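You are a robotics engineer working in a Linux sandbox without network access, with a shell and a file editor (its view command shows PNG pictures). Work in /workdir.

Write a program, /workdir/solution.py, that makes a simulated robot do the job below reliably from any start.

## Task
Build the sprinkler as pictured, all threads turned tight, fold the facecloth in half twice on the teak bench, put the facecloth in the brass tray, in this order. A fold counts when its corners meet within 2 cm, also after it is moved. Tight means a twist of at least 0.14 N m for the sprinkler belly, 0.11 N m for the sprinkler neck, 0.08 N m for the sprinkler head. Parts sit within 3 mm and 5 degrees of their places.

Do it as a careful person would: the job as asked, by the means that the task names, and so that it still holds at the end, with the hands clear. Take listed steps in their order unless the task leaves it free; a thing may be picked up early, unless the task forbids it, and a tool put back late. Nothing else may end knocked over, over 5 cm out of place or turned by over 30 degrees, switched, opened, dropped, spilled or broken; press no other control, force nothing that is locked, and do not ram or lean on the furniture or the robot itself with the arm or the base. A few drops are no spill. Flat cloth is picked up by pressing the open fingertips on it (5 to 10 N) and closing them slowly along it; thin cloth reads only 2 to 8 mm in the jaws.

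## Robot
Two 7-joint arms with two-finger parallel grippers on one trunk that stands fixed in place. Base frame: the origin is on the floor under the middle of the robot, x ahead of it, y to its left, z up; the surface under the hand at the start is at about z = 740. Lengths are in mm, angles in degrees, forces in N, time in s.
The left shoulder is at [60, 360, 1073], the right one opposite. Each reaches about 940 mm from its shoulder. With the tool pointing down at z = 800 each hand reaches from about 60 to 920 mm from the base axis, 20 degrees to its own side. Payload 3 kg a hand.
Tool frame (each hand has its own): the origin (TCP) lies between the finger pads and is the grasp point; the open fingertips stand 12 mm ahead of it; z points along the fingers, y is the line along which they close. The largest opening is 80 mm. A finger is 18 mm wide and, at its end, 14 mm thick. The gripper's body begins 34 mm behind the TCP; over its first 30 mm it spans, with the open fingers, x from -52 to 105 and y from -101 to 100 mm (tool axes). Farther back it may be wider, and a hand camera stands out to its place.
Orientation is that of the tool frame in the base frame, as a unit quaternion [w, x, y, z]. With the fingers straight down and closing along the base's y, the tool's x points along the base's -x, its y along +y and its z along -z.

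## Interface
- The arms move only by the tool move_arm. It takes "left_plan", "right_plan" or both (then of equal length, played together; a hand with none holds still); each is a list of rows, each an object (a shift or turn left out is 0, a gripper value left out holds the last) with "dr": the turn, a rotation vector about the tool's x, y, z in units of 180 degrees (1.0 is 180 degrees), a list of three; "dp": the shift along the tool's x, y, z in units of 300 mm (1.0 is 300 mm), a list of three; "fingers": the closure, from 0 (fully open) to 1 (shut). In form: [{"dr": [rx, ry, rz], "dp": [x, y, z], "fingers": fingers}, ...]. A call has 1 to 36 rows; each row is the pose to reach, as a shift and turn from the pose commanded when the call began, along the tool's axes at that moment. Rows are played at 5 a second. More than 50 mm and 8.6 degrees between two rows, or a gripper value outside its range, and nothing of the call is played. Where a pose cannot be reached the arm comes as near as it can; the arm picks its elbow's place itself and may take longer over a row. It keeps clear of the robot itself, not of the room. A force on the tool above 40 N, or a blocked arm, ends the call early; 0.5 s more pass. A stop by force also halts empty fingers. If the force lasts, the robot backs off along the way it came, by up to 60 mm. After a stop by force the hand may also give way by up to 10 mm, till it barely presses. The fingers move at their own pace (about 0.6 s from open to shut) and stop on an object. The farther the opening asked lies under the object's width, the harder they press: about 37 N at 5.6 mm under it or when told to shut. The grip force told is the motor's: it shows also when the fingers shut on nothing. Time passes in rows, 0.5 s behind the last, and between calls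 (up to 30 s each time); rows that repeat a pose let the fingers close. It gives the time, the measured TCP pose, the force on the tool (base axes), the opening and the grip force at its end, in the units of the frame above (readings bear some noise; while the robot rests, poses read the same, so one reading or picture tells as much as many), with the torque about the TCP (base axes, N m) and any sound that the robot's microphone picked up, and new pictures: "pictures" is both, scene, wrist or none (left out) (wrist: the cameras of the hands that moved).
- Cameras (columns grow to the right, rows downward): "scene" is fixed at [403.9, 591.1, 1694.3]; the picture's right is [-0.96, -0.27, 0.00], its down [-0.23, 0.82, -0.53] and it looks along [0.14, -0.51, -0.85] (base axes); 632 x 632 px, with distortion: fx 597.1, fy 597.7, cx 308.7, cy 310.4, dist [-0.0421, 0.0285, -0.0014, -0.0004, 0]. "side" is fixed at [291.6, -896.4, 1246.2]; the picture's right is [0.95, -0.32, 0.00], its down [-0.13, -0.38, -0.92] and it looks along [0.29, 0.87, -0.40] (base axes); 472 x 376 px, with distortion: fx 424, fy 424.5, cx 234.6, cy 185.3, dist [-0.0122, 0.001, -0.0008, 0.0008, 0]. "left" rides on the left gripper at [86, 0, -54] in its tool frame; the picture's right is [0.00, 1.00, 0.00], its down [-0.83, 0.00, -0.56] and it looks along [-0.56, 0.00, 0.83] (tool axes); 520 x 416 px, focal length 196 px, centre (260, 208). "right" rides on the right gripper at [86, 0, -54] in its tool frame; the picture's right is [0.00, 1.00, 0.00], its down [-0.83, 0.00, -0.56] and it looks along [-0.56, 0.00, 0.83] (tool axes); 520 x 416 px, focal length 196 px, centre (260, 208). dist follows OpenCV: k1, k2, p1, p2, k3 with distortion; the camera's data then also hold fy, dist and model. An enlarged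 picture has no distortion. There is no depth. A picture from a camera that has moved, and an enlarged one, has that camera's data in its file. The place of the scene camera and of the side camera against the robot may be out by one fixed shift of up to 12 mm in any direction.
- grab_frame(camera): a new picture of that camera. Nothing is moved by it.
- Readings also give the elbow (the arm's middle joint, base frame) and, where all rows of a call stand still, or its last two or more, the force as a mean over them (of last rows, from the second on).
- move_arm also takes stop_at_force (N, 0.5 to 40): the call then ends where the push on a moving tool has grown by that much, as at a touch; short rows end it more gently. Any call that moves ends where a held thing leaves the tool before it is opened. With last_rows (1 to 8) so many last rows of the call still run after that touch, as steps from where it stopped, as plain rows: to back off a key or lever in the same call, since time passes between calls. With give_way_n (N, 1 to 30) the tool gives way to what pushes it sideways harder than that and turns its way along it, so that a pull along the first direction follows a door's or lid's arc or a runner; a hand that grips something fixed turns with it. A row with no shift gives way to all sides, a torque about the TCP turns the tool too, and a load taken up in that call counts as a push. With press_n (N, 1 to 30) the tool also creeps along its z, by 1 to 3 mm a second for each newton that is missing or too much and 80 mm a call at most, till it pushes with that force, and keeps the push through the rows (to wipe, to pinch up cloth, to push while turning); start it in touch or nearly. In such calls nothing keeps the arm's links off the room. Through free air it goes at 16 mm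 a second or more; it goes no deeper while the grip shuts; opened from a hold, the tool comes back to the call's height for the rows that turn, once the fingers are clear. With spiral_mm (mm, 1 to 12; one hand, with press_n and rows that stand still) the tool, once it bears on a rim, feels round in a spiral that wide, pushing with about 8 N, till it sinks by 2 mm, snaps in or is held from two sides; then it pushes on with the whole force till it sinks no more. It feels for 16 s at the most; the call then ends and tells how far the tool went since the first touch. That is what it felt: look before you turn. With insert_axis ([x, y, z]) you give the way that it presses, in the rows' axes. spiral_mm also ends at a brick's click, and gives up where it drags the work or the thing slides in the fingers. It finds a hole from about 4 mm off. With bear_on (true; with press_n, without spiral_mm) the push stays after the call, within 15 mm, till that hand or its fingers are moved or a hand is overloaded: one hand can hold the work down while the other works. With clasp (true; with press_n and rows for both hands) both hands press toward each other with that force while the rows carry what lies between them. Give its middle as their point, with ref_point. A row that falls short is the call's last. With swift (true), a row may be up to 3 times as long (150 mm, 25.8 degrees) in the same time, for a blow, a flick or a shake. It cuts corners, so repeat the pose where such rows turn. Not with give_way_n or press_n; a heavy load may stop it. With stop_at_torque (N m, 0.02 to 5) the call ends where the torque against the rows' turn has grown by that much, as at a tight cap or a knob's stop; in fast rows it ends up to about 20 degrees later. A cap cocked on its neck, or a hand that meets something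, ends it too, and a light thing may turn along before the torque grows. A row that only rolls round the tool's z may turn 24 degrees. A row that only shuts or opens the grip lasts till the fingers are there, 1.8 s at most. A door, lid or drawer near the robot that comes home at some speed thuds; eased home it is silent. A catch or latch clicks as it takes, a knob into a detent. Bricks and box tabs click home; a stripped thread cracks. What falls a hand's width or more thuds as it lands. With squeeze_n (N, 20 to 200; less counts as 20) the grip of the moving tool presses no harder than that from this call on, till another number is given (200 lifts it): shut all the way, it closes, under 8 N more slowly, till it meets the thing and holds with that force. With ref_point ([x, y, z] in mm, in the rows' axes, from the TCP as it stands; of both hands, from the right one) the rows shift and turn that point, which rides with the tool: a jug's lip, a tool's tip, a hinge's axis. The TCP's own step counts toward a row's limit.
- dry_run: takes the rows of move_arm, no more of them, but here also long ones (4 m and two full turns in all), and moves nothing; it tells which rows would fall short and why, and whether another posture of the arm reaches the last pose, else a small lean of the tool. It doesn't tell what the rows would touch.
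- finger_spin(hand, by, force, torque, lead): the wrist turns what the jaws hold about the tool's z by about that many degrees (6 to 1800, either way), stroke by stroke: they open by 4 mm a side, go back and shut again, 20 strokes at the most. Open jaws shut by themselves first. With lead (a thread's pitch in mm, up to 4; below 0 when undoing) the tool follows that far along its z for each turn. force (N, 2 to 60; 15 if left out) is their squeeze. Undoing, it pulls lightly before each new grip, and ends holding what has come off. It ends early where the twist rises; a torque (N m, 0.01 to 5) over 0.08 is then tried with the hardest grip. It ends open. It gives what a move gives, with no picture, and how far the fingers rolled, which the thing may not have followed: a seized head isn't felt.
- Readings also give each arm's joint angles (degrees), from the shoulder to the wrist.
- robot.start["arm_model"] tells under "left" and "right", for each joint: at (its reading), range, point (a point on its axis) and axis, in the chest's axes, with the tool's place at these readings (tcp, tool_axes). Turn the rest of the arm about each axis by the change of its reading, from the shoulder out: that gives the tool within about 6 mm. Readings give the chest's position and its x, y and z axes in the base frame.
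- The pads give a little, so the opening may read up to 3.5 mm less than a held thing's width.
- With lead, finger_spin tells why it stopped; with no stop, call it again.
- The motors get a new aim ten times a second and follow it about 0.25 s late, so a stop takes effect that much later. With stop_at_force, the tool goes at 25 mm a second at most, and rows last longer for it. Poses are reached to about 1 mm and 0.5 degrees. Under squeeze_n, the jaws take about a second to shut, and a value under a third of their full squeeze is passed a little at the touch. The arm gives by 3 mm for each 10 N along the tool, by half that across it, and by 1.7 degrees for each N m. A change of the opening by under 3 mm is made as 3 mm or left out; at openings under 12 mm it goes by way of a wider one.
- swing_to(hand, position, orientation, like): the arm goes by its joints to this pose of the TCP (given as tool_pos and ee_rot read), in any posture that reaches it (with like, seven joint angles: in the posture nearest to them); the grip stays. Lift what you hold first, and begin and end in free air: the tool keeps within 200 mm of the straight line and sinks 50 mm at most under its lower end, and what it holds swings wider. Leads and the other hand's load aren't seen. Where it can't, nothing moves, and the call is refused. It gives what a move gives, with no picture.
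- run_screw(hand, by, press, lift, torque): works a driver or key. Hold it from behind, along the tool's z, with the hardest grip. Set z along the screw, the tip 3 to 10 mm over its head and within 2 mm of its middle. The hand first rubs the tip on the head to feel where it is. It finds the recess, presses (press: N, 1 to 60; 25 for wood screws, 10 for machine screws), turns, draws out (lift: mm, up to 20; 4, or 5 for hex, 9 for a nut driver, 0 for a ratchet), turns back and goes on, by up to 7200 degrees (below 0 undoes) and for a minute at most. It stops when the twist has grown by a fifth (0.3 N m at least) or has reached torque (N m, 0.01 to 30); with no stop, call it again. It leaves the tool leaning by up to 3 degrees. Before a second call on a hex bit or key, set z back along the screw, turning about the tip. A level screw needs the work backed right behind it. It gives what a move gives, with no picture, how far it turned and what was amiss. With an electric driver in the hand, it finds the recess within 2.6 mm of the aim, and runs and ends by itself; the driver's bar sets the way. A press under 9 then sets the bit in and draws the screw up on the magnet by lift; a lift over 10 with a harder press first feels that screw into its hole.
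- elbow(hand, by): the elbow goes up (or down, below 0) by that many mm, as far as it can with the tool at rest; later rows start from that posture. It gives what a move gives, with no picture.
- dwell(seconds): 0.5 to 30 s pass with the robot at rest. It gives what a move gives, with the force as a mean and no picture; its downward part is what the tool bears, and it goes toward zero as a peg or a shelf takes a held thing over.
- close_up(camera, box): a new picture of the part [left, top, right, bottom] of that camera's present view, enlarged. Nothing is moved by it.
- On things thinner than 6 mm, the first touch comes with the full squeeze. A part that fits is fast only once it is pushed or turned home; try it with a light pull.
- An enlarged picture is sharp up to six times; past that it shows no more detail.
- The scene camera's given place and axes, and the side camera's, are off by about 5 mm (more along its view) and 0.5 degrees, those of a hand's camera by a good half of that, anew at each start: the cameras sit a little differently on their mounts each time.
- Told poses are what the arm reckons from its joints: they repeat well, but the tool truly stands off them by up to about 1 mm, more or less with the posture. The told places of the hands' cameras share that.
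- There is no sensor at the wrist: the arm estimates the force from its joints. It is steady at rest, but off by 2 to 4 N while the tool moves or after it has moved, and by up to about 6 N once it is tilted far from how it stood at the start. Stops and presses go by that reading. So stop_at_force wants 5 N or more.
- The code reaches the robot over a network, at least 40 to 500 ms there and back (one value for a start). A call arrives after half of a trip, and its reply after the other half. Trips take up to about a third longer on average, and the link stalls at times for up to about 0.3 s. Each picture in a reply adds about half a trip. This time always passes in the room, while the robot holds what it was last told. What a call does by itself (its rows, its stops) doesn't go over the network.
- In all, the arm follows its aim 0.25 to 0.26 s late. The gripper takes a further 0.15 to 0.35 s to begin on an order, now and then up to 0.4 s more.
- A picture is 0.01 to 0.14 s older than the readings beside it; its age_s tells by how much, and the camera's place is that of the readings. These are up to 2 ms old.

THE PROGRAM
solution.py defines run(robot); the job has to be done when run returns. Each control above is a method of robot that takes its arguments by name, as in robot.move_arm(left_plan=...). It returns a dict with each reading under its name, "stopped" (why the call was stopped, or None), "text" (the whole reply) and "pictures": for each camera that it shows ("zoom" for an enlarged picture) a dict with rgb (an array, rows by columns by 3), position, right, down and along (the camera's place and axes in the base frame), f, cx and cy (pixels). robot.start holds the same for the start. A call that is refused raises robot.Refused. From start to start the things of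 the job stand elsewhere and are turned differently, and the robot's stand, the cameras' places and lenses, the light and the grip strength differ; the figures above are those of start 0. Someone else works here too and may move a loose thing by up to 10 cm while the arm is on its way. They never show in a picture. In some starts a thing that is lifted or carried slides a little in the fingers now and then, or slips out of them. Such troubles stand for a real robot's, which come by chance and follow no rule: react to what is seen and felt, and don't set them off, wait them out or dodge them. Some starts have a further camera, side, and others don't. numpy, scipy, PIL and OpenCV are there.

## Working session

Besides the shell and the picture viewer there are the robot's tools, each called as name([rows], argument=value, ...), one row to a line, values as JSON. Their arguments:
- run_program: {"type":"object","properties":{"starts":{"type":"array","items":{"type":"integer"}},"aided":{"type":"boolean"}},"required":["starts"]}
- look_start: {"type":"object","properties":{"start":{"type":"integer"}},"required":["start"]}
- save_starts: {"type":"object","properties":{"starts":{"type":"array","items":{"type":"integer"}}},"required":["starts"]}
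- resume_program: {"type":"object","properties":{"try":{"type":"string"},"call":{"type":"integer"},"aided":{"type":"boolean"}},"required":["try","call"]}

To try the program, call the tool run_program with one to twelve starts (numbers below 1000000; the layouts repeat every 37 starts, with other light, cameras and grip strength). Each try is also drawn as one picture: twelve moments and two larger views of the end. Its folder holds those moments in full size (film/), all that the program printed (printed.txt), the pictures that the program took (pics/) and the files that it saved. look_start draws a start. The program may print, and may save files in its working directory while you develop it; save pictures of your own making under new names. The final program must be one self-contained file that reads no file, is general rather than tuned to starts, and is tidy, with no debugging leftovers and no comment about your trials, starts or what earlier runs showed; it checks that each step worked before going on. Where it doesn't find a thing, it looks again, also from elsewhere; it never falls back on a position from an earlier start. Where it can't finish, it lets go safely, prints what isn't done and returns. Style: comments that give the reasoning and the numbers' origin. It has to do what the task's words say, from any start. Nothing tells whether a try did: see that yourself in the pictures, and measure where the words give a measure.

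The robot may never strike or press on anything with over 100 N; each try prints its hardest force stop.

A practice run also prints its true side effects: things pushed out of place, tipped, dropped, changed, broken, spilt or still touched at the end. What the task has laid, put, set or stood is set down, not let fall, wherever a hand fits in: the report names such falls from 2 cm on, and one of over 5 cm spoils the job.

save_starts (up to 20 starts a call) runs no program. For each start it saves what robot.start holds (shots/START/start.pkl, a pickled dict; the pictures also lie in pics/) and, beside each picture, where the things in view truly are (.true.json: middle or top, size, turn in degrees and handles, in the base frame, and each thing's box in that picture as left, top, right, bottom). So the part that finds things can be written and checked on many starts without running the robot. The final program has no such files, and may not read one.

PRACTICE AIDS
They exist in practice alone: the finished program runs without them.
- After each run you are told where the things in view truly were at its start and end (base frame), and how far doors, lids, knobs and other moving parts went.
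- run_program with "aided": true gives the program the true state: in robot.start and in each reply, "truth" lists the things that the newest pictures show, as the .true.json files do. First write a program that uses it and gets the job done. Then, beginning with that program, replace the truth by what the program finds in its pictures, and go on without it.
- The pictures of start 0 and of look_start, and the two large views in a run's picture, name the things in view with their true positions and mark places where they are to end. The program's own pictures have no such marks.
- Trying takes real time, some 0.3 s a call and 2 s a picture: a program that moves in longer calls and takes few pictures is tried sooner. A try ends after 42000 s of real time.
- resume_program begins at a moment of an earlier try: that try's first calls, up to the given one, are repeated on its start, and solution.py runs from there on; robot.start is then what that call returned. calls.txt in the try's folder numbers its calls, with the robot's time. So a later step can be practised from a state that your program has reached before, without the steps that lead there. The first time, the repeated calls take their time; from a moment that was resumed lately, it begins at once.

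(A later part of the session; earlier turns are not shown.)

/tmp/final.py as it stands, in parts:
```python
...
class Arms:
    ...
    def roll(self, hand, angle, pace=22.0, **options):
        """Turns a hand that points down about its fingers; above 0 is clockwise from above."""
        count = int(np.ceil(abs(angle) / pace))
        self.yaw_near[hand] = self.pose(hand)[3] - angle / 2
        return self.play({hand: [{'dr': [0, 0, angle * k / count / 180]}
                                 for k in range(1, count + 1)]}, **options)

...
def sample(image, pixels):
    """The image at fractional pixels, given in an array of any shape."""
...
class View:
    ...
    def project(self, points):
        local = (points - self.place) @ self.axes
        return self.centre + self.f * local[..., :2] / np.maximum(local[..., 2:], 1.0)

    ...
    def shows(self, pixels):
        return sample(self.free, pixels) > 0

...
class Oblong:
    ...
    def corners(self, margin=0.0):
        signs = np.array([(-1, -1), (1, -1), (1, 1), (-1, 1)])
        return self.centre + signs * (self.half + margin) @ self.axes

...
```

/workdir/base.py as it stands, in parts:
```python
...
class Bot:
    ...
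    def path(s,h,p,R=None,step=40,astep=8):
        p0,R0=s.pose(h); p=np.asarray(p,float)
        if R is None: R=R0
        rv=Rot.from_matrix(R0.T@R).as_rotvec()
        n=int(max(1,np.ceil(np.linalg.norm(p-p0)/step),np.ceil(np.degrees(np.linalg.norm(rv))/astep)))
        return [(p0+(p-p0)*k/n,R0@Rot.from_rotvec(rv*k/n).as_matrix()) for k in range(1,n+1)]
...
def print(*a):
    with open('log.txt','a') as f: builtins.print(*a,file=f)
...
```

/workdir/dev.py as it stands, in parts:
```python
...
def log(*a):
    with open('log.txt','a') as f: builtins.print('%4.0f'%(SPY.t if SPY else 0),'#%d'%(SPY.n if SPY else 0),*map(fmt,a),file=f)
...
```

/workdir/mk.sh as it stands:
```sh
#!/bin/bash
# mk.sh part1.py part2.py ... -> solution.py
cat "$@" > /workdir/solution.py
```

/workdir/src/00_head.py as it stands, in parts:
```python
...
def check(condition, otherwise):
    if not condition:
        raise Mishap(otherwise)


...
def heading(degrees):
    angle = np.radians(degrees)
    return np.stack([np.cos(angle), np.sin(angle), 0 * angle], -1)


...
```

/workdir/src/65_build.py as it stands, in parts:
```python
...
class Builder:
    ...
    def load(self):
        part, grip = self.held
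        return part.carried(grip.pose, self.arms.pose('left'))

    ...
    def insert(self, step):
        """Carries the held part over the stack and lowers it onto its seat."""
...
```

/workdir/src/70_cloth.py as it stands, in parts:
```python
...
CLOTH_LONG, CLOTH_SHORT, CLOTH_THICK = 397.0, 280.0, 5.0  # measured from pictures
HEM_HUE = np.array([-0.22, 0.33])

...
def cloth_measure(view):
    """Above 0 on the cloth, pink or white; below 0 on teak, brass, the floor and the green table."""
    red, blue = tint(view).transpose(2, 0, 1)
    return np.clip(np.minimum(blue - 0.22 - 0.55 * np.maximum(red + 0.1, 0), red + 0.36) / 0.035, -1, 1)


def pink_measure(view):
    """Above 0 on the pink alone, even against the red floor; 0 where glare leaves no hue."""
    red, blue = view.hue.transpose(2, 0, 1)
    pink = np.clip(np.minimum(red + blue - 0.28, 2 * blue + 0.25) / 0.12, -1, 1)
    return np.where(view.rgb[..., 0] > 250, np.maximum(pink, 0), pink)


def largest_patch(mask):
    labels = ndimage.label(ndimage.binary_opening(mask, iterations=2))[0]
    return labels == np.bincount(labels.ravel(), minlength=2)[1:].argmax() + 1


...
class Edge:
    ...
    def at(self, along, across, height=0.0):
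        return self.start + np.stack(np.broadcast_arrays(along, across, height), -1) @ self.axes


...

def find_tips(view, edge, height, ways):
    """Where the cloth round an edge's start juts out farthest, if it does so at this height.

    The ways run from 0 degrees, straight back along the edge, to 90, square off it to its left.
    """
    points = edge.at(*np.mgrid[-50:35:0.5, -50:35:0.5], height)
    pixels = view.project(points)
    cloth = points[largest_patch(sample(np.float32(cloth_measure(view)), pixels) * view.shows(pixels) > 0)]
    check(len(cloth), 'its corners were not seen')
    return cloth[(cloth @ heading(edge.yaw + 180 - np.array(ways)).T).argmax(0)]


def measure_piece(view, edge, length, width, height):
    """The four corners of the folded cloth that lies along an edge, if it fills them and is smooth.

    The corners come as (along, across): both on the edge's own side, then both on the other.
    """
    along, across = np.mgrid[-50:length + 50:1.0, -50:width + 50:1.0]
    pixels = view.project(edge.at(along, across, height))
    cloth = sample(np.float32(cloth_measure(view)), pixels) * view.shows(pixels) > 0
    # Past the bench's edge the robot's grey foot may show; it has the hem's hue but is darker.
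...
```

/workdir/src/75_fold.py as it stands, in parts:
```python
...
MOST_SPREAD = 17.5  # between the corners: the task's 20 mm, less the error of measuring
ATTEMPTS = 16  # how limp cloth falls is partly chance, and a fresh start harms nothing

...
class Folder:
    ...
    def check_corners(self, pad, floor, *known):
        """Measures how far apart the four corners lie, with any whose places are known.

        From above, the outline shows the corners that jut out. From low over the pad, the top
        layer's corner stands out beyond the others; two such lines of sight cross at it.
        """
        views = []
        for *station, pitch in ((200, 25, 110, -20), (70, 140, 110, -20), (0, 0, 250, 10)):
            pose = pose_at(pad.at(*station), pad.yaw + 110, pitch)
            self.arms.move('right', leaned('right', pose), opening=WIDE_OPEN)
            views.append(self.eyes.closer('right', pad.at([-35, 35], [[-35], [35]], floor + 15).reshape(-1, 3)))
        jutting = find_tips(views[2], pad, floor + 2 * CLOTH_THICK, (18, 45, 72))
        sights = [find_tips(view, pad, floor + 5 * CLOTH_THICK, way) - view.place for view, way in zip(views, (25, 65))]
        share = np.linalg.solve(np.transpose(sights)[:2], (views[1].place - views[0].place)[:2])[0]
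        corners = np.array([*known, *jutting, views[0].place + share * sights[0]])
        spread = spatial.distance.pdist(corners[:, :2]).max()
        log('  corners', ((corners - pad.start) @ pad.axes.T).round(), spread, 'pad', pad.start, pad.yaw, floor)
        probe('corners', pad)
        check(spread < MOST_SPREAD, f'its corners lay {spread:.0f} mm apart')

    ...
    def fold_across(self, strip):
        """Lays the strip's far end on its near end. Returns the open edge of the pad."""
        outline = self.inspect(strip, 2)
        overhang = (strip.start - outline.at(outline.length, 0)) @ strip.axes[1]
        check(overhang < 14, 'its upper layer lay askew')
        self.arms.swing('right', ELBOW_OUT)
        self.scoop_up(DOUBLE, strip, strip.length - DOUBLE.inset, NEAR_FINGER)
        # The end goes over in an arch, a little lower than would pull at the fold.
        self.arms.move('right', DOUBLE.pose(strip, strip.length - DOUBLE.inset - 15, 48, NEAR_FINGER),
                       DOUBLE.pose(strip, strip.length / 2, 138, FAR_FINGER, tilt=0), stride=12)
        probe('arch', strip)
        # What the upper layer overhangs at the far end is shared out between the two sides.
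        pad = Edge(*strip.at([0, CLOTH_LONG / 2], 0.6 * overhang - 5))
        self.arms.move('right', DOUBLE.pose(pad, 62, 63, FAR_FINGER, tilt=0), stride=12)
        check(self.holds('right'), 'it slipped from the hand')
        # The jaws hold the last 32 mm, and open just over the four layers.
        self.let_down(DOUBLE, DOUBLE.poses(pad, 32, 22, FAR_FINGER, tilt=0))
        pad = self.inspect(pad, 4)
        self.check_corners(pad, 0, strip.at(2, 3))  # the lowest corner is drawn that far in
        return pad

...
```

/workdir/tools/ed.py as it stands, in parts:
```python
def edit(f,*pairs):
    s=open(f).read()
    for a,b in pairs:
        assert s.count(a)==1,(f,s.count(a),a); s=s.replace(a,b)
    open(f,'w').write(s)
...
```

View /workdir/v/a.png

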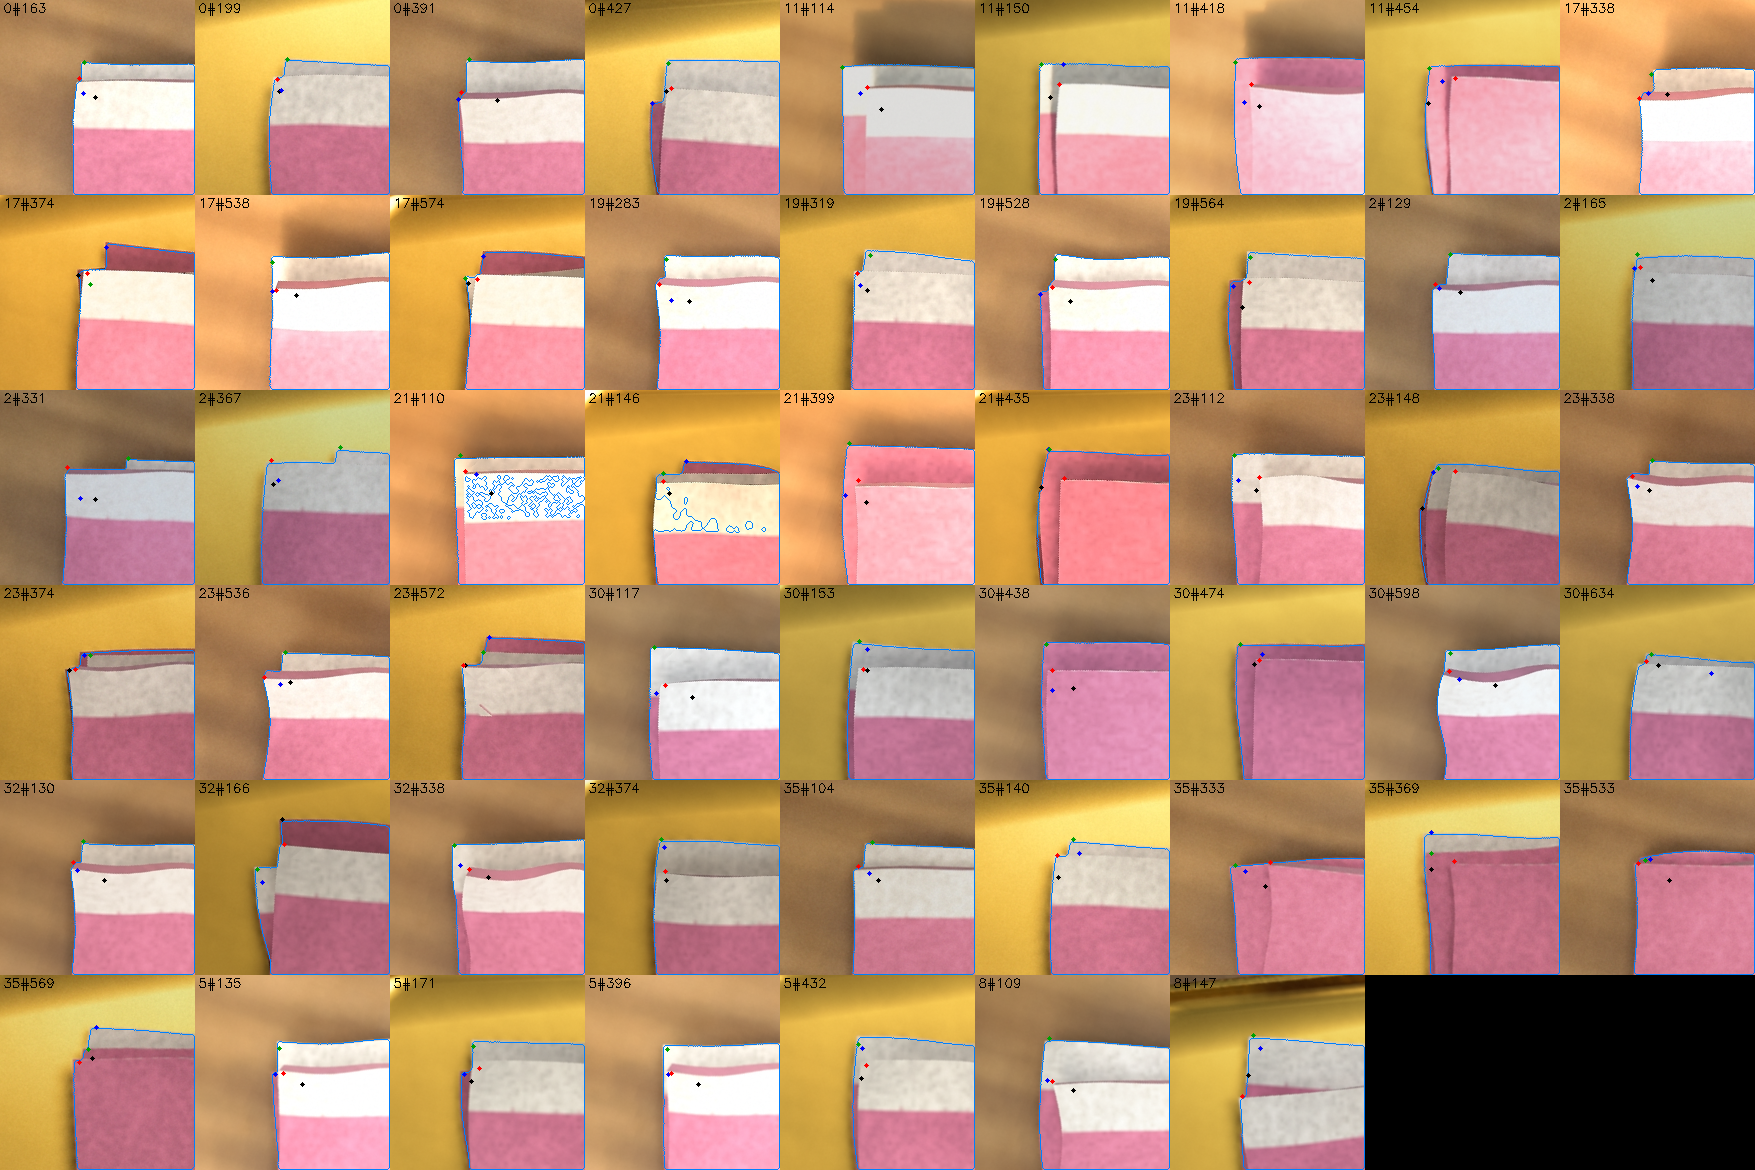

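```bash
cd /workdir && cat tools/ed.py && cp src/70_cloth.py old_70_065.txt && cp src/75_fold.py old_75_065.txt && python3 - <<'EOF'
import sys; sys.path.insert(0,'tools')
from ed import *
s=open('src/70_cloth.py').read()
a=s.index('def find_tips'); b=s.index('def measure_piece')
s=s[:a]+'''def patch_at_start(view, edge, height, measure):
    """A grid of 0.5 mm round an edge's start, and on it the largest patch where a measure is above 0."""
    points = edge.at(*np.mgrid[-40:55:0.5, -40:45:0.5], height)
    pixels = view.project(points)
    patch = largest_patch(sample(np.float32(measure), pixels) * view.shows(pixels) > 0)
    check(patch.any(), 'its corners were not seen')
    return points, patch


def jutting_corners(view, pad, height):
    """The corners that show in the outline of the pad's open end, as seen from above."""
    points, cloth = patch_at_start(view, pad, height, cloth_measure(view))
    outline = cv2.findContours(np.uint8(cloth), cv2.RETR_EXTERNAL, cv2.CHAIN_APPROX_NONE)[0][0][:, 0, ::-1]
    # A corner is where the outline turns inward by over 50 degrees within 3 mm to either side.
    ahead, behind = [(np.roll(outline, step, axis=0) - outline) @ [1, 1j] for step in (-6, 6)]
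    turn = np.angle(-ahead * behind.conj(), deg=True) * (outline < np.array(cloth.shape) - 15).all(1)
    sharp = (turn > 50) & (turn == ndimage.maximum_filter(turn, 13, mode='wrap'))
    sharp[outline.sum(1).argmin()] = True
    return points[tuple(outline[sharp].T)]


def top_corner(views, pad, height):
    """The top layer's corner, from two views that look out low over the pad; none if they disagree.

    The pink is followed, as the white hem may merge with the grey floor or a glint behind it.
    """
    sights = []
    for view, way in zip(views, (150, 130)):
        points, pink = patch_at_start(view, pad, height, pink_measure(view, 0.11))
        sights.append(points[pink][(points[pink] @ heading(pad.yaw + way)).argmax()] - view.place)
    shares, miss = np.linalg.lstsq(np.transpose(sights), views[1].place - views[0].place, rcond=None)[:2]
    tip = views[0].place + shares[0] * sights[0]
    beyond = views[1].project(tip + pad.at(*np.mgrid[-10:-4, 4:12]) - pad.start)
    white = np.minimum(cloth_measure(views[1]), -pink_measure(views[1], 0.11))
    hem = HEM_WIDTH * (np.median(sample(np.float32(white), beyond)) > 0)
    return [tip - [hem + 2, 1, 0] @ pad.axes] if miss[0] < 4 else []  # blur takes 2 mm off the tip


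'''+s[b:]
open('src/70_cloth.py','w').write(s)
edit('src/70_cloth.py',
("HEM_HUE = np.array([-0.22, 0.33])","HEM_HUE, HEM_WIDTH = np.array([-0.22, 0.33]), 15.0"),
("""    return np.clip(np.minimum(blue - 0.22 - 0.55 * np.maximum(red + 0.1, 0), red + 0.36) / 0.035, -1, 1)""",
"""    not_green = red + 0.36 + (view.rgb[..., 0] > 245)  # glare takes the red out of a hue
    return np.clip(np.minimum(blue - 0.22 - 0.55 * np.maximum(red + 0.1, 0), not_green) / 0.035, -1, 1)"""),
("def pink_measure(view):","def pink_measure(view, palest=0.28):"),
("red + blue - 0.28,","red + blue - palest,"))
s=open('src/75_fold.py').read()
a=s.index('        jutting = find_tips'); b=s.index("        spread = spatial")
s=s[:a]+'''        corners = np.array([*known, *top_corner(views[:2], pad, floor + 5 * CLOTH_THICK),
                            *jutting_corners(views[2], pad, floor + 2 * CLOTH_THICK)])
'''+s[b:]
open('src/75_fold.py','w').write(s)
edit('src/75_fold.py',('''        """Measures how far apart the four corners lie, with any whose places are known.

        From above, the outline shows the corners that jut out. From low over the pad, the top
        layer's corner stands out beyond the others; two such lines of sight cross at it.
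        """
''','''        """Measures how far apart the corners lie: those that show, and any whose places are known."""
'''))
EOF
cat > tools/k8.py <<'EOF'
import sys; sys.path.insert(0,'tools')
from k7 import *
for tag,pad,floor,T,V in C:
    V=V[-3:]; loc=lambda x:(np.array(x).reshape(-1,3)-pad.start)@pad.axes.T
    top=loc(top_corner(V[:2],pad,floor+25)); J=loc(jutting_corners(V[2],pad,floor+10))
    est=spatial.distance.pdist(np.r_[top,J][:,:2]).max(initial=0); true=spatial.distance.pdist(T[:,:2]).max()
    log(tag,floor,(top-T[3])[:,:2].round(),J[:,:2].round(),'est',est,'true',true,'<<<' if abs(est-true)>3 else '')
EOF
python3 tools/k8.py | paste - -
```

```text
def edit(f,*pairs):
    s=open(f).read()
    for a,b in pairs:
        assert s.count(a)==1,(f,s.count(a),a); s=s.replace(a,b)
    open(f,'w').write(s)
def block(f,start,end,new):
    s=open(f).read(); i=s.index(start); j=s.index(end,i) if end else len(s); open(f,'w').write(s[:i]+new+s[j:])
0#163 0 [[-0 -2]] [[-4 3] [-4 2]] est 6.3 true 11 <<<	0#199 4 [[-0 -1]] [[-5 6]] est 6.9 true 11.2 <<<
0#391 0 [[0 1]] [[-5 1] [-4 -0]] est 12.7 true 14.8 	0#427 4 [[2 -0]] [[-5 3]] est 11.9 true 14.8 
11#114 0 [[-0 -0]] [[-3 -4] [-2 -5]] est 13.7 true 16.4 	11#150 4 [[1 0]] [[-4 -3] [-3 -4]] est 12.6 true 12.1 
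11#418 0 [[0 1]] [[-6 -2] [-4 -4]] est 12.8 true 15.2 	11#454 4 [] [[-3 -3] [-2 -4]] est 1.4 true 14.8 <<<
17#338 0 [[12 1]] [[-2 7] [-1 6] [8 1]] est 22.5 true 9 <<<	17#374 4 [[14 1]] [[-9 11] [1 1]] est 25.6 true 14.2 <<<
17#538 0 [[12 0]] [[-5 1]] est 25.2 true 11.2 <<<	17#574 4 [[-2 1]] [[-6 6] [3 -0]] est 11.1 true 10.8 
19#283 0 [[13 0]] [[-5 2] [-4 1] [4 -2]] est 24.3 true 13.9 <<<	19#319 4 [[14 -0]] [[-7 4] [2 -0]] est 22.2 true 11.4 <<<
19#528 0 [[12 -1]] [[-6 2] [8 -4]] est 24.9 true 13.2 <<<	19#564 4 [[14 -1]] [[-6 2] [-5 0] [3 -5] [4 -5]] est 25 true 16.8 <<<
2#129 0 [[-1 -1]] [[-6 4] [6 -3]] est 13.4 true 12.1 	2#165 4 [[2 -3]] [[-4 1] [-3 1]] est 5.6 true 8.5 
2#331 0 [[-1 -1]] [[-2 17] [1 -2] [3 -4]] est 22.1 true 21.4 	2#367 4 [[3 6]] [[-5 23] [-1 -0]] est 23.8 true 26.8 
21#110 0 [[15 1]] [[-3 -3] [-2 -4]] est 22.1 true 14.4 <<<	21#146 4 [[17 -1]] [[-1 9] [3 -0] [4 -1]] est 24.3 true 12.5 <<<
21#399 0 [[2 1]] [[-7 -2] [-7 -2]] est 16.1 true 19.4 <<<	21#435 4 [[1 0]] [[-5 0]] est 13.1 true 14.2 
23#112 0 [[-2 1]] [[-4 -4]] est 13.8 true 12.8 	23#148 4 [[1 -1]] [[-1 -1]] est 8.7 true 18.6 <<<
23#338 0 [[-2 0]] [[-2 6] [2 -2]] est 8.1 true 10.6 	23#374 4 [[-1 1]] [[-3 3] [4 -3]] est 8.5 true 10.8 
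23#536 0 [[-4 2]] [[-3 5] [-1 3] [4 -1] [5 -2]] est 10.3 true 10.4 	23#572 4 [[-1 1]] [[-7 8] [2 -2]] est 13.8 true 12.7 
30#117 0 [[-1 -1]] [[-5 -3] [-4 -3]] est 13.8 true 18.9 <<<	30#153 4 [[-0 -1]] [[-6 -0]] est 10.6 true 10.4 
30#438 0 [[0 -0]] [[-6 -2]] est 11 true 15.7 <<<	30#474 4 [[-0 0]] [[-5 -2]] est 10.9 true 10 
30#598 0 [[-2 -4]] [[-3 2]] est 6.5 true 16.4 <<<	30#634 4 [] [[-2 4]] est 0 true 19.9 <<<
32#130 0 [[-0 -0]] [[-4 3] [4 -2]] est 9.9 true 12.6 	32#166 4 [[3 -1]] [[-11 5] [-10 3] [4 -4] [5 -5]] est 19.3 true 22.8 <<<
32#338 0 [[-3 -3]] [[-4 -3] [-2 -4]] est 9.1 true 13.5 <<<	32#374 4 [[1 -2]] [[-5 0] [-4 -1]] est 11.7 true 13 
35#104 0 [[1 1]] [[-4 4] [5 -1]] est 10.7 true 12 	35#140 4 [[1 0]] [[-5 7] [2 1]] est 8.5 true 13.9 <<<
35#333 0 [[0 0]] [[3 -4] [5 -5]] est 17.8 true 14 <<<	35#369 4 [[2 1]] [[-7 -5] [-6 -6]] est 17.3 true 15.6 
35#533 0 [[-0 0]] [[1 2]] est 3.4 true 9.2 <<<	35#569 4 [[-0 0]] [[-8 5] [5 -1]] est 13.6 true 13.2 
5#135 0 [[-2 -0]] [[-3 3] [-2 2]] est 11.1 true 12.1 	5#171 4 [[14 0]] [[-3 3] [-2 2] [9 -2]] est 24.3 true 11.4 <<<
5#396 0 [[-3 -1]] [[-2 2]] est 9.9 true 13.6 <<<	5#432 4 [[14 0]] [[-4 2]] est 25.2 true 11 <<<
8#109 0 [[1 6]] [[-3 -1] [-2 -3]] est 19.2 true 18 	8#147 4 [[1 5]] [[-4 2] [-3 1]] est 21.4 true 21 
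```

```bash
cd /workdir && python3 - <<'EOF'
import sys; sys.path.insert(0,'tools')
from ed import *
edit('src/70_cloth.py',
("""    white = np.minimum(cloth_measure(views[1]), -pink_measure(views[1], 0.11))
    hem = HEM_WIDTH * (np.median(sample(np.float32(white), beyond)) > 0)
    return [tip - [hem + 2, 1, 0] @ pad.axes] if miss[0] < 4 else []  # blur takes 2 mm off the tip
""","""    white = (cloth_measure(views[1]) > 0) & (pink_measure(views[1], 0.11) <= 0)
    hem = HEM_WIDTH * (sample(np.float32(white), beyond).mean() > 0.5)  # only one end has a hem
    return [tip - [hem + 1, 1, 0] @ pad.axes] if miss[0] < 5 ** 2 else []  # blur rounds the tip off
"""))
edit('src/75_fold.py',("strip.at(2, 3)","strip.at(1, 1)"),("spatial.distance.pdist(corners[:, :2]).max()","spatial.distance.pdist(corners[:, :2]).max(initial=0)"),("ATTEMPTS = 16","ATTEMPTS = 24"))
EOF
python3 tools/k8.py | grep '<<<' | paste - -; sed -n 1,200p src/10_arms.py
```

```text
0#163 0 [[1 -2]] [[-4 3] [-4 2]] est 7.3 true 11 <<<	0#199 4 [[1 -1]] [[-5 6]] est 7.9 true 11.2 <<<
11#454 4 [] [[-3 -3] [-2 -4]] est 1.4 true 14.8 <<<	19#283 0 [[-1 0]] [[-5 2] [-4 1] [4 -2]] est 10.4 true 13.9 <<<
19#564 4 [[-0 -1]] [[-6 2] [-5 0] [3 -5] [4 -5]] est 12.6 true 16.8 <<<	21#110 0 [[1 1]] [[-3 -3] [-2 -4]] est 9.9 true 14.4 <<<
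23#148 4 [[2 -1]] [[-1 -1]] est 9.3 true 18.6 <<<	30#117 0 [[0 -1]] [[-5 -3] [-4 -3]] est 14.7 true 18.9 <<<
30#438 0 [[1 -0]] [[-6 -2]] est 11.9 true 15.7 <<<	30#598 0 [[-1 -4]] [[-3 2]] est 7.5 true 16.4 <<<
30#634 4 [[36 50]] [[-2 4]] est 63.8 true 19.9 <<<	32#166 4 [[4 -1]] [[-11 5] [-10 3] [4 -4] [5 -5]] est 19.3 true 22.8 <<<
32#338 0 [[-2 -3]] [[-4 -3] [-2 -4]] est 9.8 true 13.5 <<<	35#140 4 [[2 0]] [[-5 7] [2 1]] est 8.5 true 13.9 <<<
35#333 0 [[1 0]] [[3 -4] [5 -5]] est 17.8 true 14 <<<	35#533 0 [[1 0]] [[1 2]] est 4.3 true 9.2 <<<


# ---------------------------------------------------------------- the arms
HANDS = ('left', 'right')
WIDE_OPEN = 80.0
GIVE = 0.3  # mm that the arm gives along the tool for each newton, as the task gives it


def closure(opening):
    return float(np.clip(1 - opening / WIDE_OPEN, 0, 1))


class Arms:
    """Moves the hands by poses in the base frame and keeps the newest readings."""

    def __init__(self, robot):
        self.robot = robot
        self.reply = robot.start
        self.yaw_near = dict.fromkeys(HANDS, 0.0)
        self.chain = {hand: Chain(robot.start, hand) for hand in HANDS}

    def pose(self, hand):
        w, x, y, z = self.reply[hand + '_ee_rot']
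        turn = Rotation.from_quat([x, y, z, w]) * Rotation.from_matrix(FINGERS_DOWN)
        yaw, pitch, roll = turn.as_euler('ZYX', degrees=True)
        yaw = self.yaw_near[hand] + wrap(yaw - self.yaw_near[hand])
        return pose_at(self.reply[hand + '_tool_pos'], yaw, pitch, roll)

    def joints(self, hand):
        return np.array(self.reply[hand + '_joint angles'], float)

    def width(self, hand):
        return self.reply[hand + '_grip_width']

    def push(self, hand):
        """How hard the tool presses along its fingers."""
        return -axes_of(self.pose(hand))[:, 2] @ self.reply[hand + '_contact_force']

    def rows(self, hand, poses, opening=None):
        """Poses as rows of move_arm, which count from the present pose along the tool's axes."""
        now = self.pose(hand)
        axes = axes_of(now)
        shifts = (poses[:, :3] - now[:3]) @ axes / 300
        turns = Rotation.from_matrix(axes.T @ axes_of(poses)).as_rotvec() / np.pi
        for before, turn in zip(turns, turns[1:]):
            if norm(turn - before) > 1:  # past half a turn a rotation vector flips over
                turn -= 2 * unit(turn)
        grip = {} if opening is None else {'fingers': closure(opening)}
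        return [{'dp': p.tolist(), 'dr': r.tolist(), **grip} for p, r in zip(shifts, turns)]

    def ask(self, control, **arguments):
        """Calls one of the robot's controls. A refusal has moved nothing, and counts as a mishap."""
        try:
            return getattr(self.robot, control)(**arguments)
        except self.robot.Refused as refusal:
            raise Mishap(f'{control} was refused ({refusal})') from None

    def play(self, plans, **options):
        """One call of move_arm. Returns whether it ran to its end."""
        self.reply = self.ask('move_arm', **{hand + '_plan': rows for hand, rows in plans.items()}, **options)
        return not self.reply['stopped']

    def glide(self, ways, opening=None, stride=40.0, turn=8.0, **options):
        """Takes one hand or both through their waypoints. Returns whether they got there."""
        hands = list(ways)
        points = np.array([[self.pose(hand), *ways[hand]] for hand in hands]).swapaxes(0, 1)
        steps = steps_through(points, stride, turn)
        for first in range(0, len(steps), 36):
            part = steps[first:first + 36]
            plans = {hand: self.rows(hand, part[:, k], opening) for k, hand in enumerate(hands)}
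            self.yaw_near.update({hand: part[len(part) // 2, k, 3] for k, hand in enumerate(hands)})
            if not self.play(plans, **options):
                return False
            # A row out of reach ends the call without a stop being told.
            miss = np.array([self.pose(hand) for hand in hands]) - part[-1]
            if norm(miss[:, :3]).max() > 12 or np.abs(miss[:, 4]).max() > 4:
                return False
        return True

    def move_all(self, ways, **options):
        if not self.glide(ways, **options):
            raise Mishap(self.reply['stopped'] or 'a pose was out of reach')

    def move(self, hand, *ways, **options):
        self.move_all({hand: ways}, **options)

    def rise(self, hand, z):
        """Lifts a hand straight up, unless it is that high already."""
        if self.pose(hand)[2] < z:
            self.move(hand, at_height(self.pose(hand), z))

    def settle(self, hand, pose):
        """Moves, then makes up for what the arm fell short by."""
        self.move(hand, pose)
        if norm((self.pose(hand) - pose)[:3]) > 0.3:
            self.move(hand, pose)

    def feel(self, hand, *ways, stride=5.0):
        """Moves slowly and stops at a touch. Returns whether something was touched."""
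        # The force reads up to 4 N off in motion, so 6 N is the lightest sure touch.
        return not self.glide({hand: ways}, stride=stride, stop_at_force=6)

    def grip(self, hands, opening, **options):
        self.play({hand: [{'fingers': closure(opening)}] * 3 for hand in hands}, **options)

    def open_slowly(self, hands, opening, step):
        openings = np.r_[np.arange(max(map(self.width, hands)) + step, opening, step), opening, opening]
        self.play({hand: [{'fingers': closure(each)} for each in openings] for hand in hands})

    def advance(self, hand, distance):
        """Shifts the tool along its fingers, or back for a distance below 0."""
        count = int(abs(distance) // 30) + 1
        return self.play({hand: [{'dp': [0, 0, distance * k / count / 300]}
                                 for k in range(1, count + 1)]})

    def roll(self, hand, angle, pace=22.0, **options):
        """Turns a hand that points down about its fingers; above 0 is clockwise from above."""
        count = int(np.ceil(abs(angle) / pace))
        self.yaw_near[hand] = self.pose(hand)[3] - angle / 2
        return self.play({hand: [{'dr': [0, 0, angle * k / count / 180]}
                                 for k in range(1, count + 1)]}, **options)

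    def ease(self, hand):
        """Takes back the push that a pressing call leaves on."""
        self.advance(hand, -GIVE * max(self.push(hand) - 1, 0))

    def raise_elbow(self, hand):
        """Move by move the elbow drifts to one side; this brings it back over the arm."""
        points = self.chain[hand].forward(self.joints(hand))[0]
        if abs((points[3] - points[0]) @ unit(np.cross(points[4] - points[0], UP))) > 60:
            self.reply = self.ask('elbow', hand=hand, by=100)

    def swing(self, hand, like):
        """Takes the posture that is nearest to these joint angles; the hand stays where it is."""
        self.reply = self.ask('swing_to', hand=hand, position=self.reply[hand + '_tool_pos'],
                              orientation=self.reply[hand + '_ee_rot'], like=list(like))

    def unwind(self, hand):
        """Takes the posture that the arm had at the start."""
        self.raise_elbow(hand)
        self.swing(hand, self.chain[hand].told.tolist())

    def reaches(self, hand, *ways):
        """Whether the arm could follow these waypoints from its present posture."""
        steps = steps_through([self.pose(hand), *ways], stride=400, turn=45)
        reply = self.ask('dry_run', **{hand + '_plan': self.rows(hand, steps[:36])})
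        return 'short' not in reply['text']
```

```bash
cd /workdir && grep -v "out of reach, appr" runs/065_start19/log.txt | cut -c1-200 | awk '$1>195 && $1<300' ; python3 - <<'EOF'
import pickle,numpy as np
s,M=pickle.load(open('/workdir/runs/065_start19/moves.pkl','rb'))
for n,name,kw,r in M:
    if 88<=n<=96: print(n,name,np.round(r['right_tool_pos']),np.round(r['right_joint angles']),np.round(r['left_tool_pos']))
EOF
```

```text
 204 #87   tail [-7 44 0] [389.6 29.7 0] 396.9 3.9 -5.1 0.99 0.97 hang [1 1]
 204 #87    T tail [[397 1 3] [398 99 119] [8 85 119] [1 -2 3]] max 410 open 0.5 top 134
 208 #89    T laid [[396 1 3] [379 40 19] [-2 20 14] [1 -2 3]] max 399 open 0.5 top 34
 222 #95   piece [[-9 -3] [393 -7] [-6 128] [405 126]] 1 L [402 411] W [131 133] rough 1.1
 222 #95    T piece [[397 1 3] [383 -7 7] [-3 -2 8] [1 -2 3]] max 400 open 0.52 top 21
 222 #95 PRINT Facecloth: swing_to was refused (it found no way there; nothing moved)
 228 #100    tray err [0.5 2.5] -0.25
 232 #102   unwound [-10.9 -4.2 10.7 120.1 0.8 63.9 -0.5] [589.7 -360.4 1093.8 -0.11 -0.23 -0.11]
 234 #104   heap 11108 [294 -667 740] -180 -0 reach 0
 252 #109   pinched right 40 z 19.7 w 4.1 lean 0
 253 #110    ! [stopped in row 3 (right hand): the held thing left the tool; the commanded pose is now the measured one]
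 253 #110 PRINT Facecloth: stopped in row 3 (right hand): the held thing left the tool; the commanded pose is now the measured one
 259 #115    tray err [0.5 2.5] -0.25
 264 #117   unwound [-10.2 -4 10 119.9 1 63.7 -0.7] [591.2 -360 1093.3 -0 -0.34 0.23]
 265 #119   heap 10940 [294 -667 740] -180 -0 reach 0
 282 #124   pinched right 40 z 19.7 w 4.4 lean 0
88 move_arm [ 724. -313.  769.] [ -16.   49.   22.   97.  -27.   39. -140.] [ 390. -186.  765.]
90 move_arm [ 725. -313.  771.] [ -16.   49.   22.   97.  -27.   40. -140.] [ 391. -186.  766.]
91 move_arm [ 724. -313.  875.] [ -20.   37.   27.  100.  -22.   48. -142.] [ 391. -186.  875.]
92 move_arm [ 724. -313.  875.] [ -20.   37.   27.  100.  -22.   48. -142.] [ 452.   -4. 1021.]
93 move_arm [ 724. -313.  876.] [ -20.   37.   27.  100.  -22.   48. -142.] [ 589.  361. 1094.]
94 move_arm [ 555. -288.  930.] [ -7.   7.  18. 133. -15.  47. -50.] [ 589.  360. 1093.]
96 move_arm [ 556. -349.  940.] [-11.   4.  14. 134. -14.  47. -58.] [ 590.  360. 1093.]
```

```bash
cd /workdir && cat e29.py src/90_run.py && cat src/65_build.py
```

```text
run=guarded(run)


# ---------------------------------------------------------------- the job
def leave_off(arms, let_go):
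    """Ends with nothing in the hands and with the hands clear, as far as the arms can still move."""
    for _ in range(3):
        try:
            return let_go()
        except Mishap as mishap:
            print(f'Letting go: {mishap}.')
    for hand in HANDS:  # the plain way: down till what is held bears on something, open, and up
        with contextlib.suppress(Mishap):
            if arms.reply[hand + '_finger_force'] > 5:
                arms.feel(hand, at_height(arms.pose(hand), BENCH + 25))
                arms.grip([hand], WIDE_OPEN)
            arms.rise(hand, OVER_ALL)


def run(robot):
    arms = Arms(robot)
    eyes = Eyes(arms)
    builder = Builder(arms, eyes)
    if not builder.build():
        # The steps have to be taken in their order, so the cloth stays as it lies.
        leave_off(arms, builder.free_the_hand)
        missing = ', '.join(step.shape.name for step in STEPS[builder.built:])
        print(f'Not done: the sprinkler (it lacks: {missing}), folding the facecloth, putting it in the tray.')
        return
    folder = Folder(arms, eyes, builder.room)
    folded = folder.fold()
    leave_off(arms, folder.let_go)
    print('Done.' if folded else 'The sprinkler is built. Not done: folding the facecloth, putting it in the tray.')


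# ---------------------------------------------------------------- building the sprinkler
STROKE = WOUND_UP - UNWOUND - 5
# The foot is loose on the board. A light push keeps it still while a thread runs in. It then
# slips round at about 0.013 N m for each newton, so the push sets the twist and also limits it.
LIGHT_PUSH, FIRM_PUSHES = 7, (15, 18, 21, 24)
# A part finds its seat from about 1.2 mm off, so these aims leave no gap between them.
NUDGES = [np.zeros(3)] + [heading(angle) * reach for reach, count in ((1.4, 6), (2.8, 12))
                          for angle in np.arange(count) * 360 / count]
STAND_ASIDE = pose_at((450, -450, OVER_ALL))  # where the right hand waits
CROWDED = 125  # nearer to the foot than this, the hand's body may not fit in beside the stack


class Builder:
    """Builds the sprinkler on its foot with the left hand."""

    def __init__(self, arms, eyes):
        self.arms, self.eyes = arms, eyes
        self.scout = Scout(arms, eyes)
        self.built = 0  # steps that are done
        self.started = False  # whether the next step's part has got onto its seat
        self.held = None  # the part in the hand as it lay when it was taken, and the grip

    @property
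    def room(self):
        return self.scout.room

    def build(self):
        """Returns whether the sprinkler is complete."""
        mishaps = []  # how many steps were done at each
        while mishaps.count(self.built) < 8:
            try:
                self.free_the_hand()
                self.arms.rise('right', OVER_ALL)
                self.arms.move('right', STAND_ASIDE)
                self.scout.survey(self.built, self.started, len(mishaps))
                while self.built < len(STEPS):
                    self.add(STEPS[self.built])
                self.arms.rise('left', OVER_ALL)
                return True
            except Mishap as mishap:
                print(f'Sprinkler: {mishap}.')
                mishaps.append(self.built)
        return False

    def add(self, step):
        if not self.started:
            if self.built < 3:
                self.clear_round_the_foot()
            with contextlib.suppress(Missing):  # it may have slipped from the hand onto its seat
                self.take(*self.ready(step))
                self.insert(step)
        if not self.held:
            part = self.on_its_seat(step)
            self.take(part, top_grip(part, step, arm_heading('left', part.centre) + WOUND_UP))
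        if step.thread:
            self.screw(step)
        else:
            self.arms.roll('left', 20, press_n=LIGHT_PUSH)  # a little turn lets it slip home
        self.let_go()
        part = self.on_its_seat(step)
        if abs(part.at(0)[2] - BOARD_TOP - step.seat) > 2.5 or part.tilt > 4:
            raise Mishap(f'the {step.shape.name} is not home')
        self.built, self.started = self.built + 1, False

    def on_its_seat(self, step):
        part = self.scout.inspect(self.built)
        self.started = part is not None
        check(self.started, f'the {step.shape.name} is not on its seat')
        return part

    def ready(self, step):
        """Gets a part to stand upright where it can be taken from above. Returns it and that grip."""
        name = step.shape.name
        for _ in range(7):
            part = self.scout.study(step.shape)
            grip = plan_top_grip(self.arms, self.room, part, step) if part.tilt < 6 else None
            if grip:
                return part, grip
            if not self.shift(part, step):  # clear the nearest neighbour away
                gaps = {other.shape: norm(other.surface() - part.centre).min() for other in self.room.others(name)}
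                near = sorted((shape for shape in gaps if shape.name != 'foot' and gaps[shape] < CROWDED), key=gaps.get)
                check(any(self.shift(self.scout.study(shape)) for shape in near),
                      f'there was no way to take the {name}')
        raise Mishap(f'the {name} would not stand up')

    def shift(self, part, step=None):
        """Sets a part down in the open; for a step, nearer upright. Returns whether there was a way."""
        plan = (step and part.tilt >= 6 and plan_move(self.arms, self.room, part, tippings(part, step))
                or plan_move(self.arms, self.room, part, carryings(part)))
        log('  move', plan)
        if plan:
            self.take(part, plan[0])
            self.set_down(plan[1])
        return bool(plan)

    def clear_round_the_foot(self):
        """Moves the last parts off, where the hand could not get at them beside the tall neck."""
        for step in STEPS[3:]:
            part = self.room.parts.get(step.shape.name)
            if part and norm((part.centre - self.room.parts['foot'].centre)[:2]) < CROWDED:
                self.shift(self.scout.study(step.shape), step)

    def take(self, part, grip):
        """Grips a part, if it is still where it was seen."""
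        arms, name, pose = self.arms, part.shape.name, grip.pose
        lookout, hover = hover_over(part, pose)
        travel(arms, self.room, 'left', lookout, WIDE_OPEN)
        view = self.eyes.closer('left', part.envelope(8))
        again = align([view], part, (1, 1, 0.5, 1), windows=(1.5, 1, 0.7))
        log('  check', name, again.centre - part.centre, edge_support([view], again))
        if edge_support([view], again) < 0.3 or norm(again.centre - part.centre) > 2.5:
            raise Mishap(f'the {name} has moved')
        arms.grip(['left'], grip.opening)
        if arms.feel('left', hover, pose) and norm((arms.pose('left') - pose)[:3]) > 2.5:
            raise Mishap(f'the hand touched something on its way to the {name}')
        arms.grip(['left'], 0)
        self.held = (part, grip._replace(pose=arms.pose('left')))
        log('  took', name, arms.width('left'), grip.width, (arms.pose('left') - pose))
        self.check_hold()

    def check_hold(self):
        part, grip = self.held
        # A part gripped askew, or at a flange, may go over onto a narrower piece.
        if not grip.width / 2 < self.arms.width('left') < grip.width + 5:
            raise Mishap(f'the {part.shape.name} is not properly in the hand')

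    def load(self):
        part, grip = self.held
        return part.carried(grip.pose, self.arms.pose('left'))

    def set_down(self, place):
        arms = self.arms
        travel(arms, self.room, 'left', shifted(place, UP * 20), load=self.load())
        self.check_hold()
        arms.feel('left', shifted(place, -UP * 3), stride=2)
        log('  set down', arms.pose('left') - place, arms.width('left'))
        arms.move('left', shifted(arms.pose('left'), UP * 1.0))
        part = self.load()
        self.room.parts[part.shape.name] = part
        self.let_go()

    def let_go(self):
        """Takes the push off, opens the jaws just enough, and draws them back off the part."""
        arms = self.arms
        arms.ease('left')
        if self.held:
            arms.open_slowly(['left'], max(self.held[1].opening, arms.width('left') + JAW_PLAY[-1]), 4)
        self.held = None
        pose = arms.pose('left')
        arms.move('left', backed(pose, 15), backed(pose, 55), stride=15)

    def free_the_hand(self):
        """After a mishap: sets down what is still held, and backs off."""
        arms = self.arms
        if self.held and not self.started:  # if it has fallen, it is looked for here first
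            self.room.parts[self.held[0].shape.name] = self.load()
        if self.held and not self.started and arms.width('left') > 4:
            grip = Grip(arms.pose('left'), arms.width('left'), arms.width('left') + JAW_PLAY[0])
            self.held = (self.load(), grip)
            place = plan_set_down(self.room, stance(arms, 'left'), *self.held, grip.pose[4])
            if place is None:  # from high up, with the arm unwound, the next go may find some
                arms.rise('left', OVER_ALL)
                straighten(arms, self.room, 'left', 0)
                raise Mishap('there was no room to set the part down')
            self.set_down(place)
        elif self.held or arms.pose('left')[2] < 1000:
            self.let_go()

    def foot_of_load(self, step):
        """Where the bottom of the upright part in the hand is, counted from the TCP."""
        pose = self.arms.pose('left')
        fingers = axes_of(pose)[:, 2]
        meant = Part(step.shape, pose[:3] + fingers * (step.top_grip[0] - step.shape.height / 2), -fingers)
        views = [self.eyes.closer('left', meant.envelope(14))]
        # It may have slid toward the tips.
        fits = [align(views, Part(step.shape, meant.centre + fingers * slid, -fingers),
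                      (0.7, 0.7, 3, 2), windows=(4, 3, 2, 1.5, 1, 0.7)) for slid in (0, 5, 10, 15)]
        part = max(fits, key=lambda fit: edge_support(views, fit))
        log('  in hand', part.at(0) - meant.at(0), part.tilt, edge_support(views, part))
        if (edge_support(views, part) < SURE or part.tilt > 4
                or norm((part.centre - meant.centre)[:2]) > 3):
            raise Mishap(f'the {step.shape.name} has slipped askew in the hand')
        return part.at(0) - pose[:3]

    def insert(self, step):
        """Carries the held part over the stack and lowers it onto its seat."""
        arms, room, name = self.arms, self.room, step.shape.name
        stack = room.parts['foot']
        over = stack.at(stack.shape.height + step.top_grip[0] + 22)
        yaw = arm_heading('left', over) + WOUND_UP
        travel(arms, room, 'left', pose_at(over, yaw - 180), load=self.load())
        views = [self.eyes.closer('left', stack.envelope(10))]
        arms.move('left', pose_at(over, yaw))
        views.append(self.eyes.closer('left', stack.envelope(10)))
        self.check_hold()
        stack = self.scout.locate_stack(views, [self.built])
        offset = self.foot_of_load(step)
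        seat = stack.at(step.seat + step.run)
        for nudge in NUDGES:
            aim = pose_at(seat + nudge - offset, yaw)
            clear = stack.at(stack.shape.height + 5)[2] - offset[2]
            arms.settle('left', at_height(aim, clear))
            arms.feel('left', shifted(aim, -UP * 4), stride=2)
            log('  inserted', name, nudge[:2], arms.pose('left') - aim, arms.reply['left_contact_force'])
            if arms.pose('left')[2] < aim[2] + 3.8:  # on the rim, it would stand 5.5 mm or more too high
                break
            arms.move('left', at_height(arms.pose('left'), clear + 10))
            self.check_hold()
            again = self.foot_of_load(step)
            if abs(again[2] - offset[2]) > 2.5:  # it has slid since
                offset = again
        else:
            raise Mishap(f'the {name} did not go in')
        arms.ease('left')
        self.held = (Part(step.shape, seat + nudge + UP * step.shape.height / 2), self.held[1]._replace(pose=aim))
        self.started = True
        del room.parts[name]
        room.parts['foot'] = stack_at(stack.centre, self.built + 1)

    def twist(self, **options):
        """Turns on in short steps and returns the mean torque, whose error changes with each move."""
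        readings = []
        for _ in range(6):
            self.arms.roll('left', 7, **options)
            readings.append(self.arms.reply['left_ft_torque'][2])
        log('    twist', options, np.mean(readings), readings, self.arms.pose('left')[2], self.arms.width('left'))
        return np.mean(readings)

    def wind_back(self, pose, width):
        """Opens the jaws round the part and turns them back for the next stroke."""
        arms = self.arms
        arms.ease('left')
        arms.grip(['left'], width + 16)
        # The pads may have slid down to a wider piece, which they would rub on their way round.
        arms.move('left', np.r_[pose[:3] + UP * 2, arms.pose('left')[3], 0, 0])
        arms.roll('left', arms.pose('left')[3] - pose[3])
        arms.move('left', pose)

    def screw(self, step):
        """Turns the held part in, stroke by stroke, till it bears the twist that the task asks for."""
        arms, thread, width = self.arms, step.thread, step.top_grip[1]
        home = at_height(arms.pose('left'), BOARD_TOP + step.seat + step.top_grip[0])
        strokes = int(np.ceil(thread.turns * 360 / STROKE))
        for left in range(strokes)[::-1]:
            arms.roll('left', STROKE, press_n=LIGHT_PUSH)
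            log('    stroke', arms.pose('left') - home, arms.width('left'), arms.reply['left_ft_torque'][2])
            if left == strokes - 1:  # if it has ridden up on the rim, it would fall when let go
                self.started = self.load().at(0)[2] < BOARD_TOP + step.seat + step.run + 3.3
                log('    rides', self.load().at(0)[2] - BOARD_TOP - step.seat - step.run)
                check(self.started, f'the {step.shape.name} did not catch its thread')
            self.wind_back(shifted(home, UP * step.run * left / strokes), width)
            if left:
                arms.grip(['left'], 0)
                self.check_hold()
        # What the torque reads with nothing in the jaws, over the same stretch of the turn.
        idle = np.mean([self.twist(), self.twist()])
        for push in FIRM_PUSHES:
            self.wind_back(home, width)
            arms.grip(['left'], 0)
            self.check_hold()
            for _ in range(3):
                if self.twist(press_n=push) - idle > thread.twist:
                    return
                if arms.pose('left')[2] < home[2] - 5:  # the pads have slid down the part
                    break
        raise Mishap(f'the {step.shape.name} did not come tight')
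```

```bash
cd /workdir && python3 tools/final.py && wc solution.py && ./mk.sh src/*.py dev.py ef.py e29.py
```

```text
undefined set() unused {'_', '__init__'}
2401 lines; longest 120
  2400  15588 124222 solution.py
```

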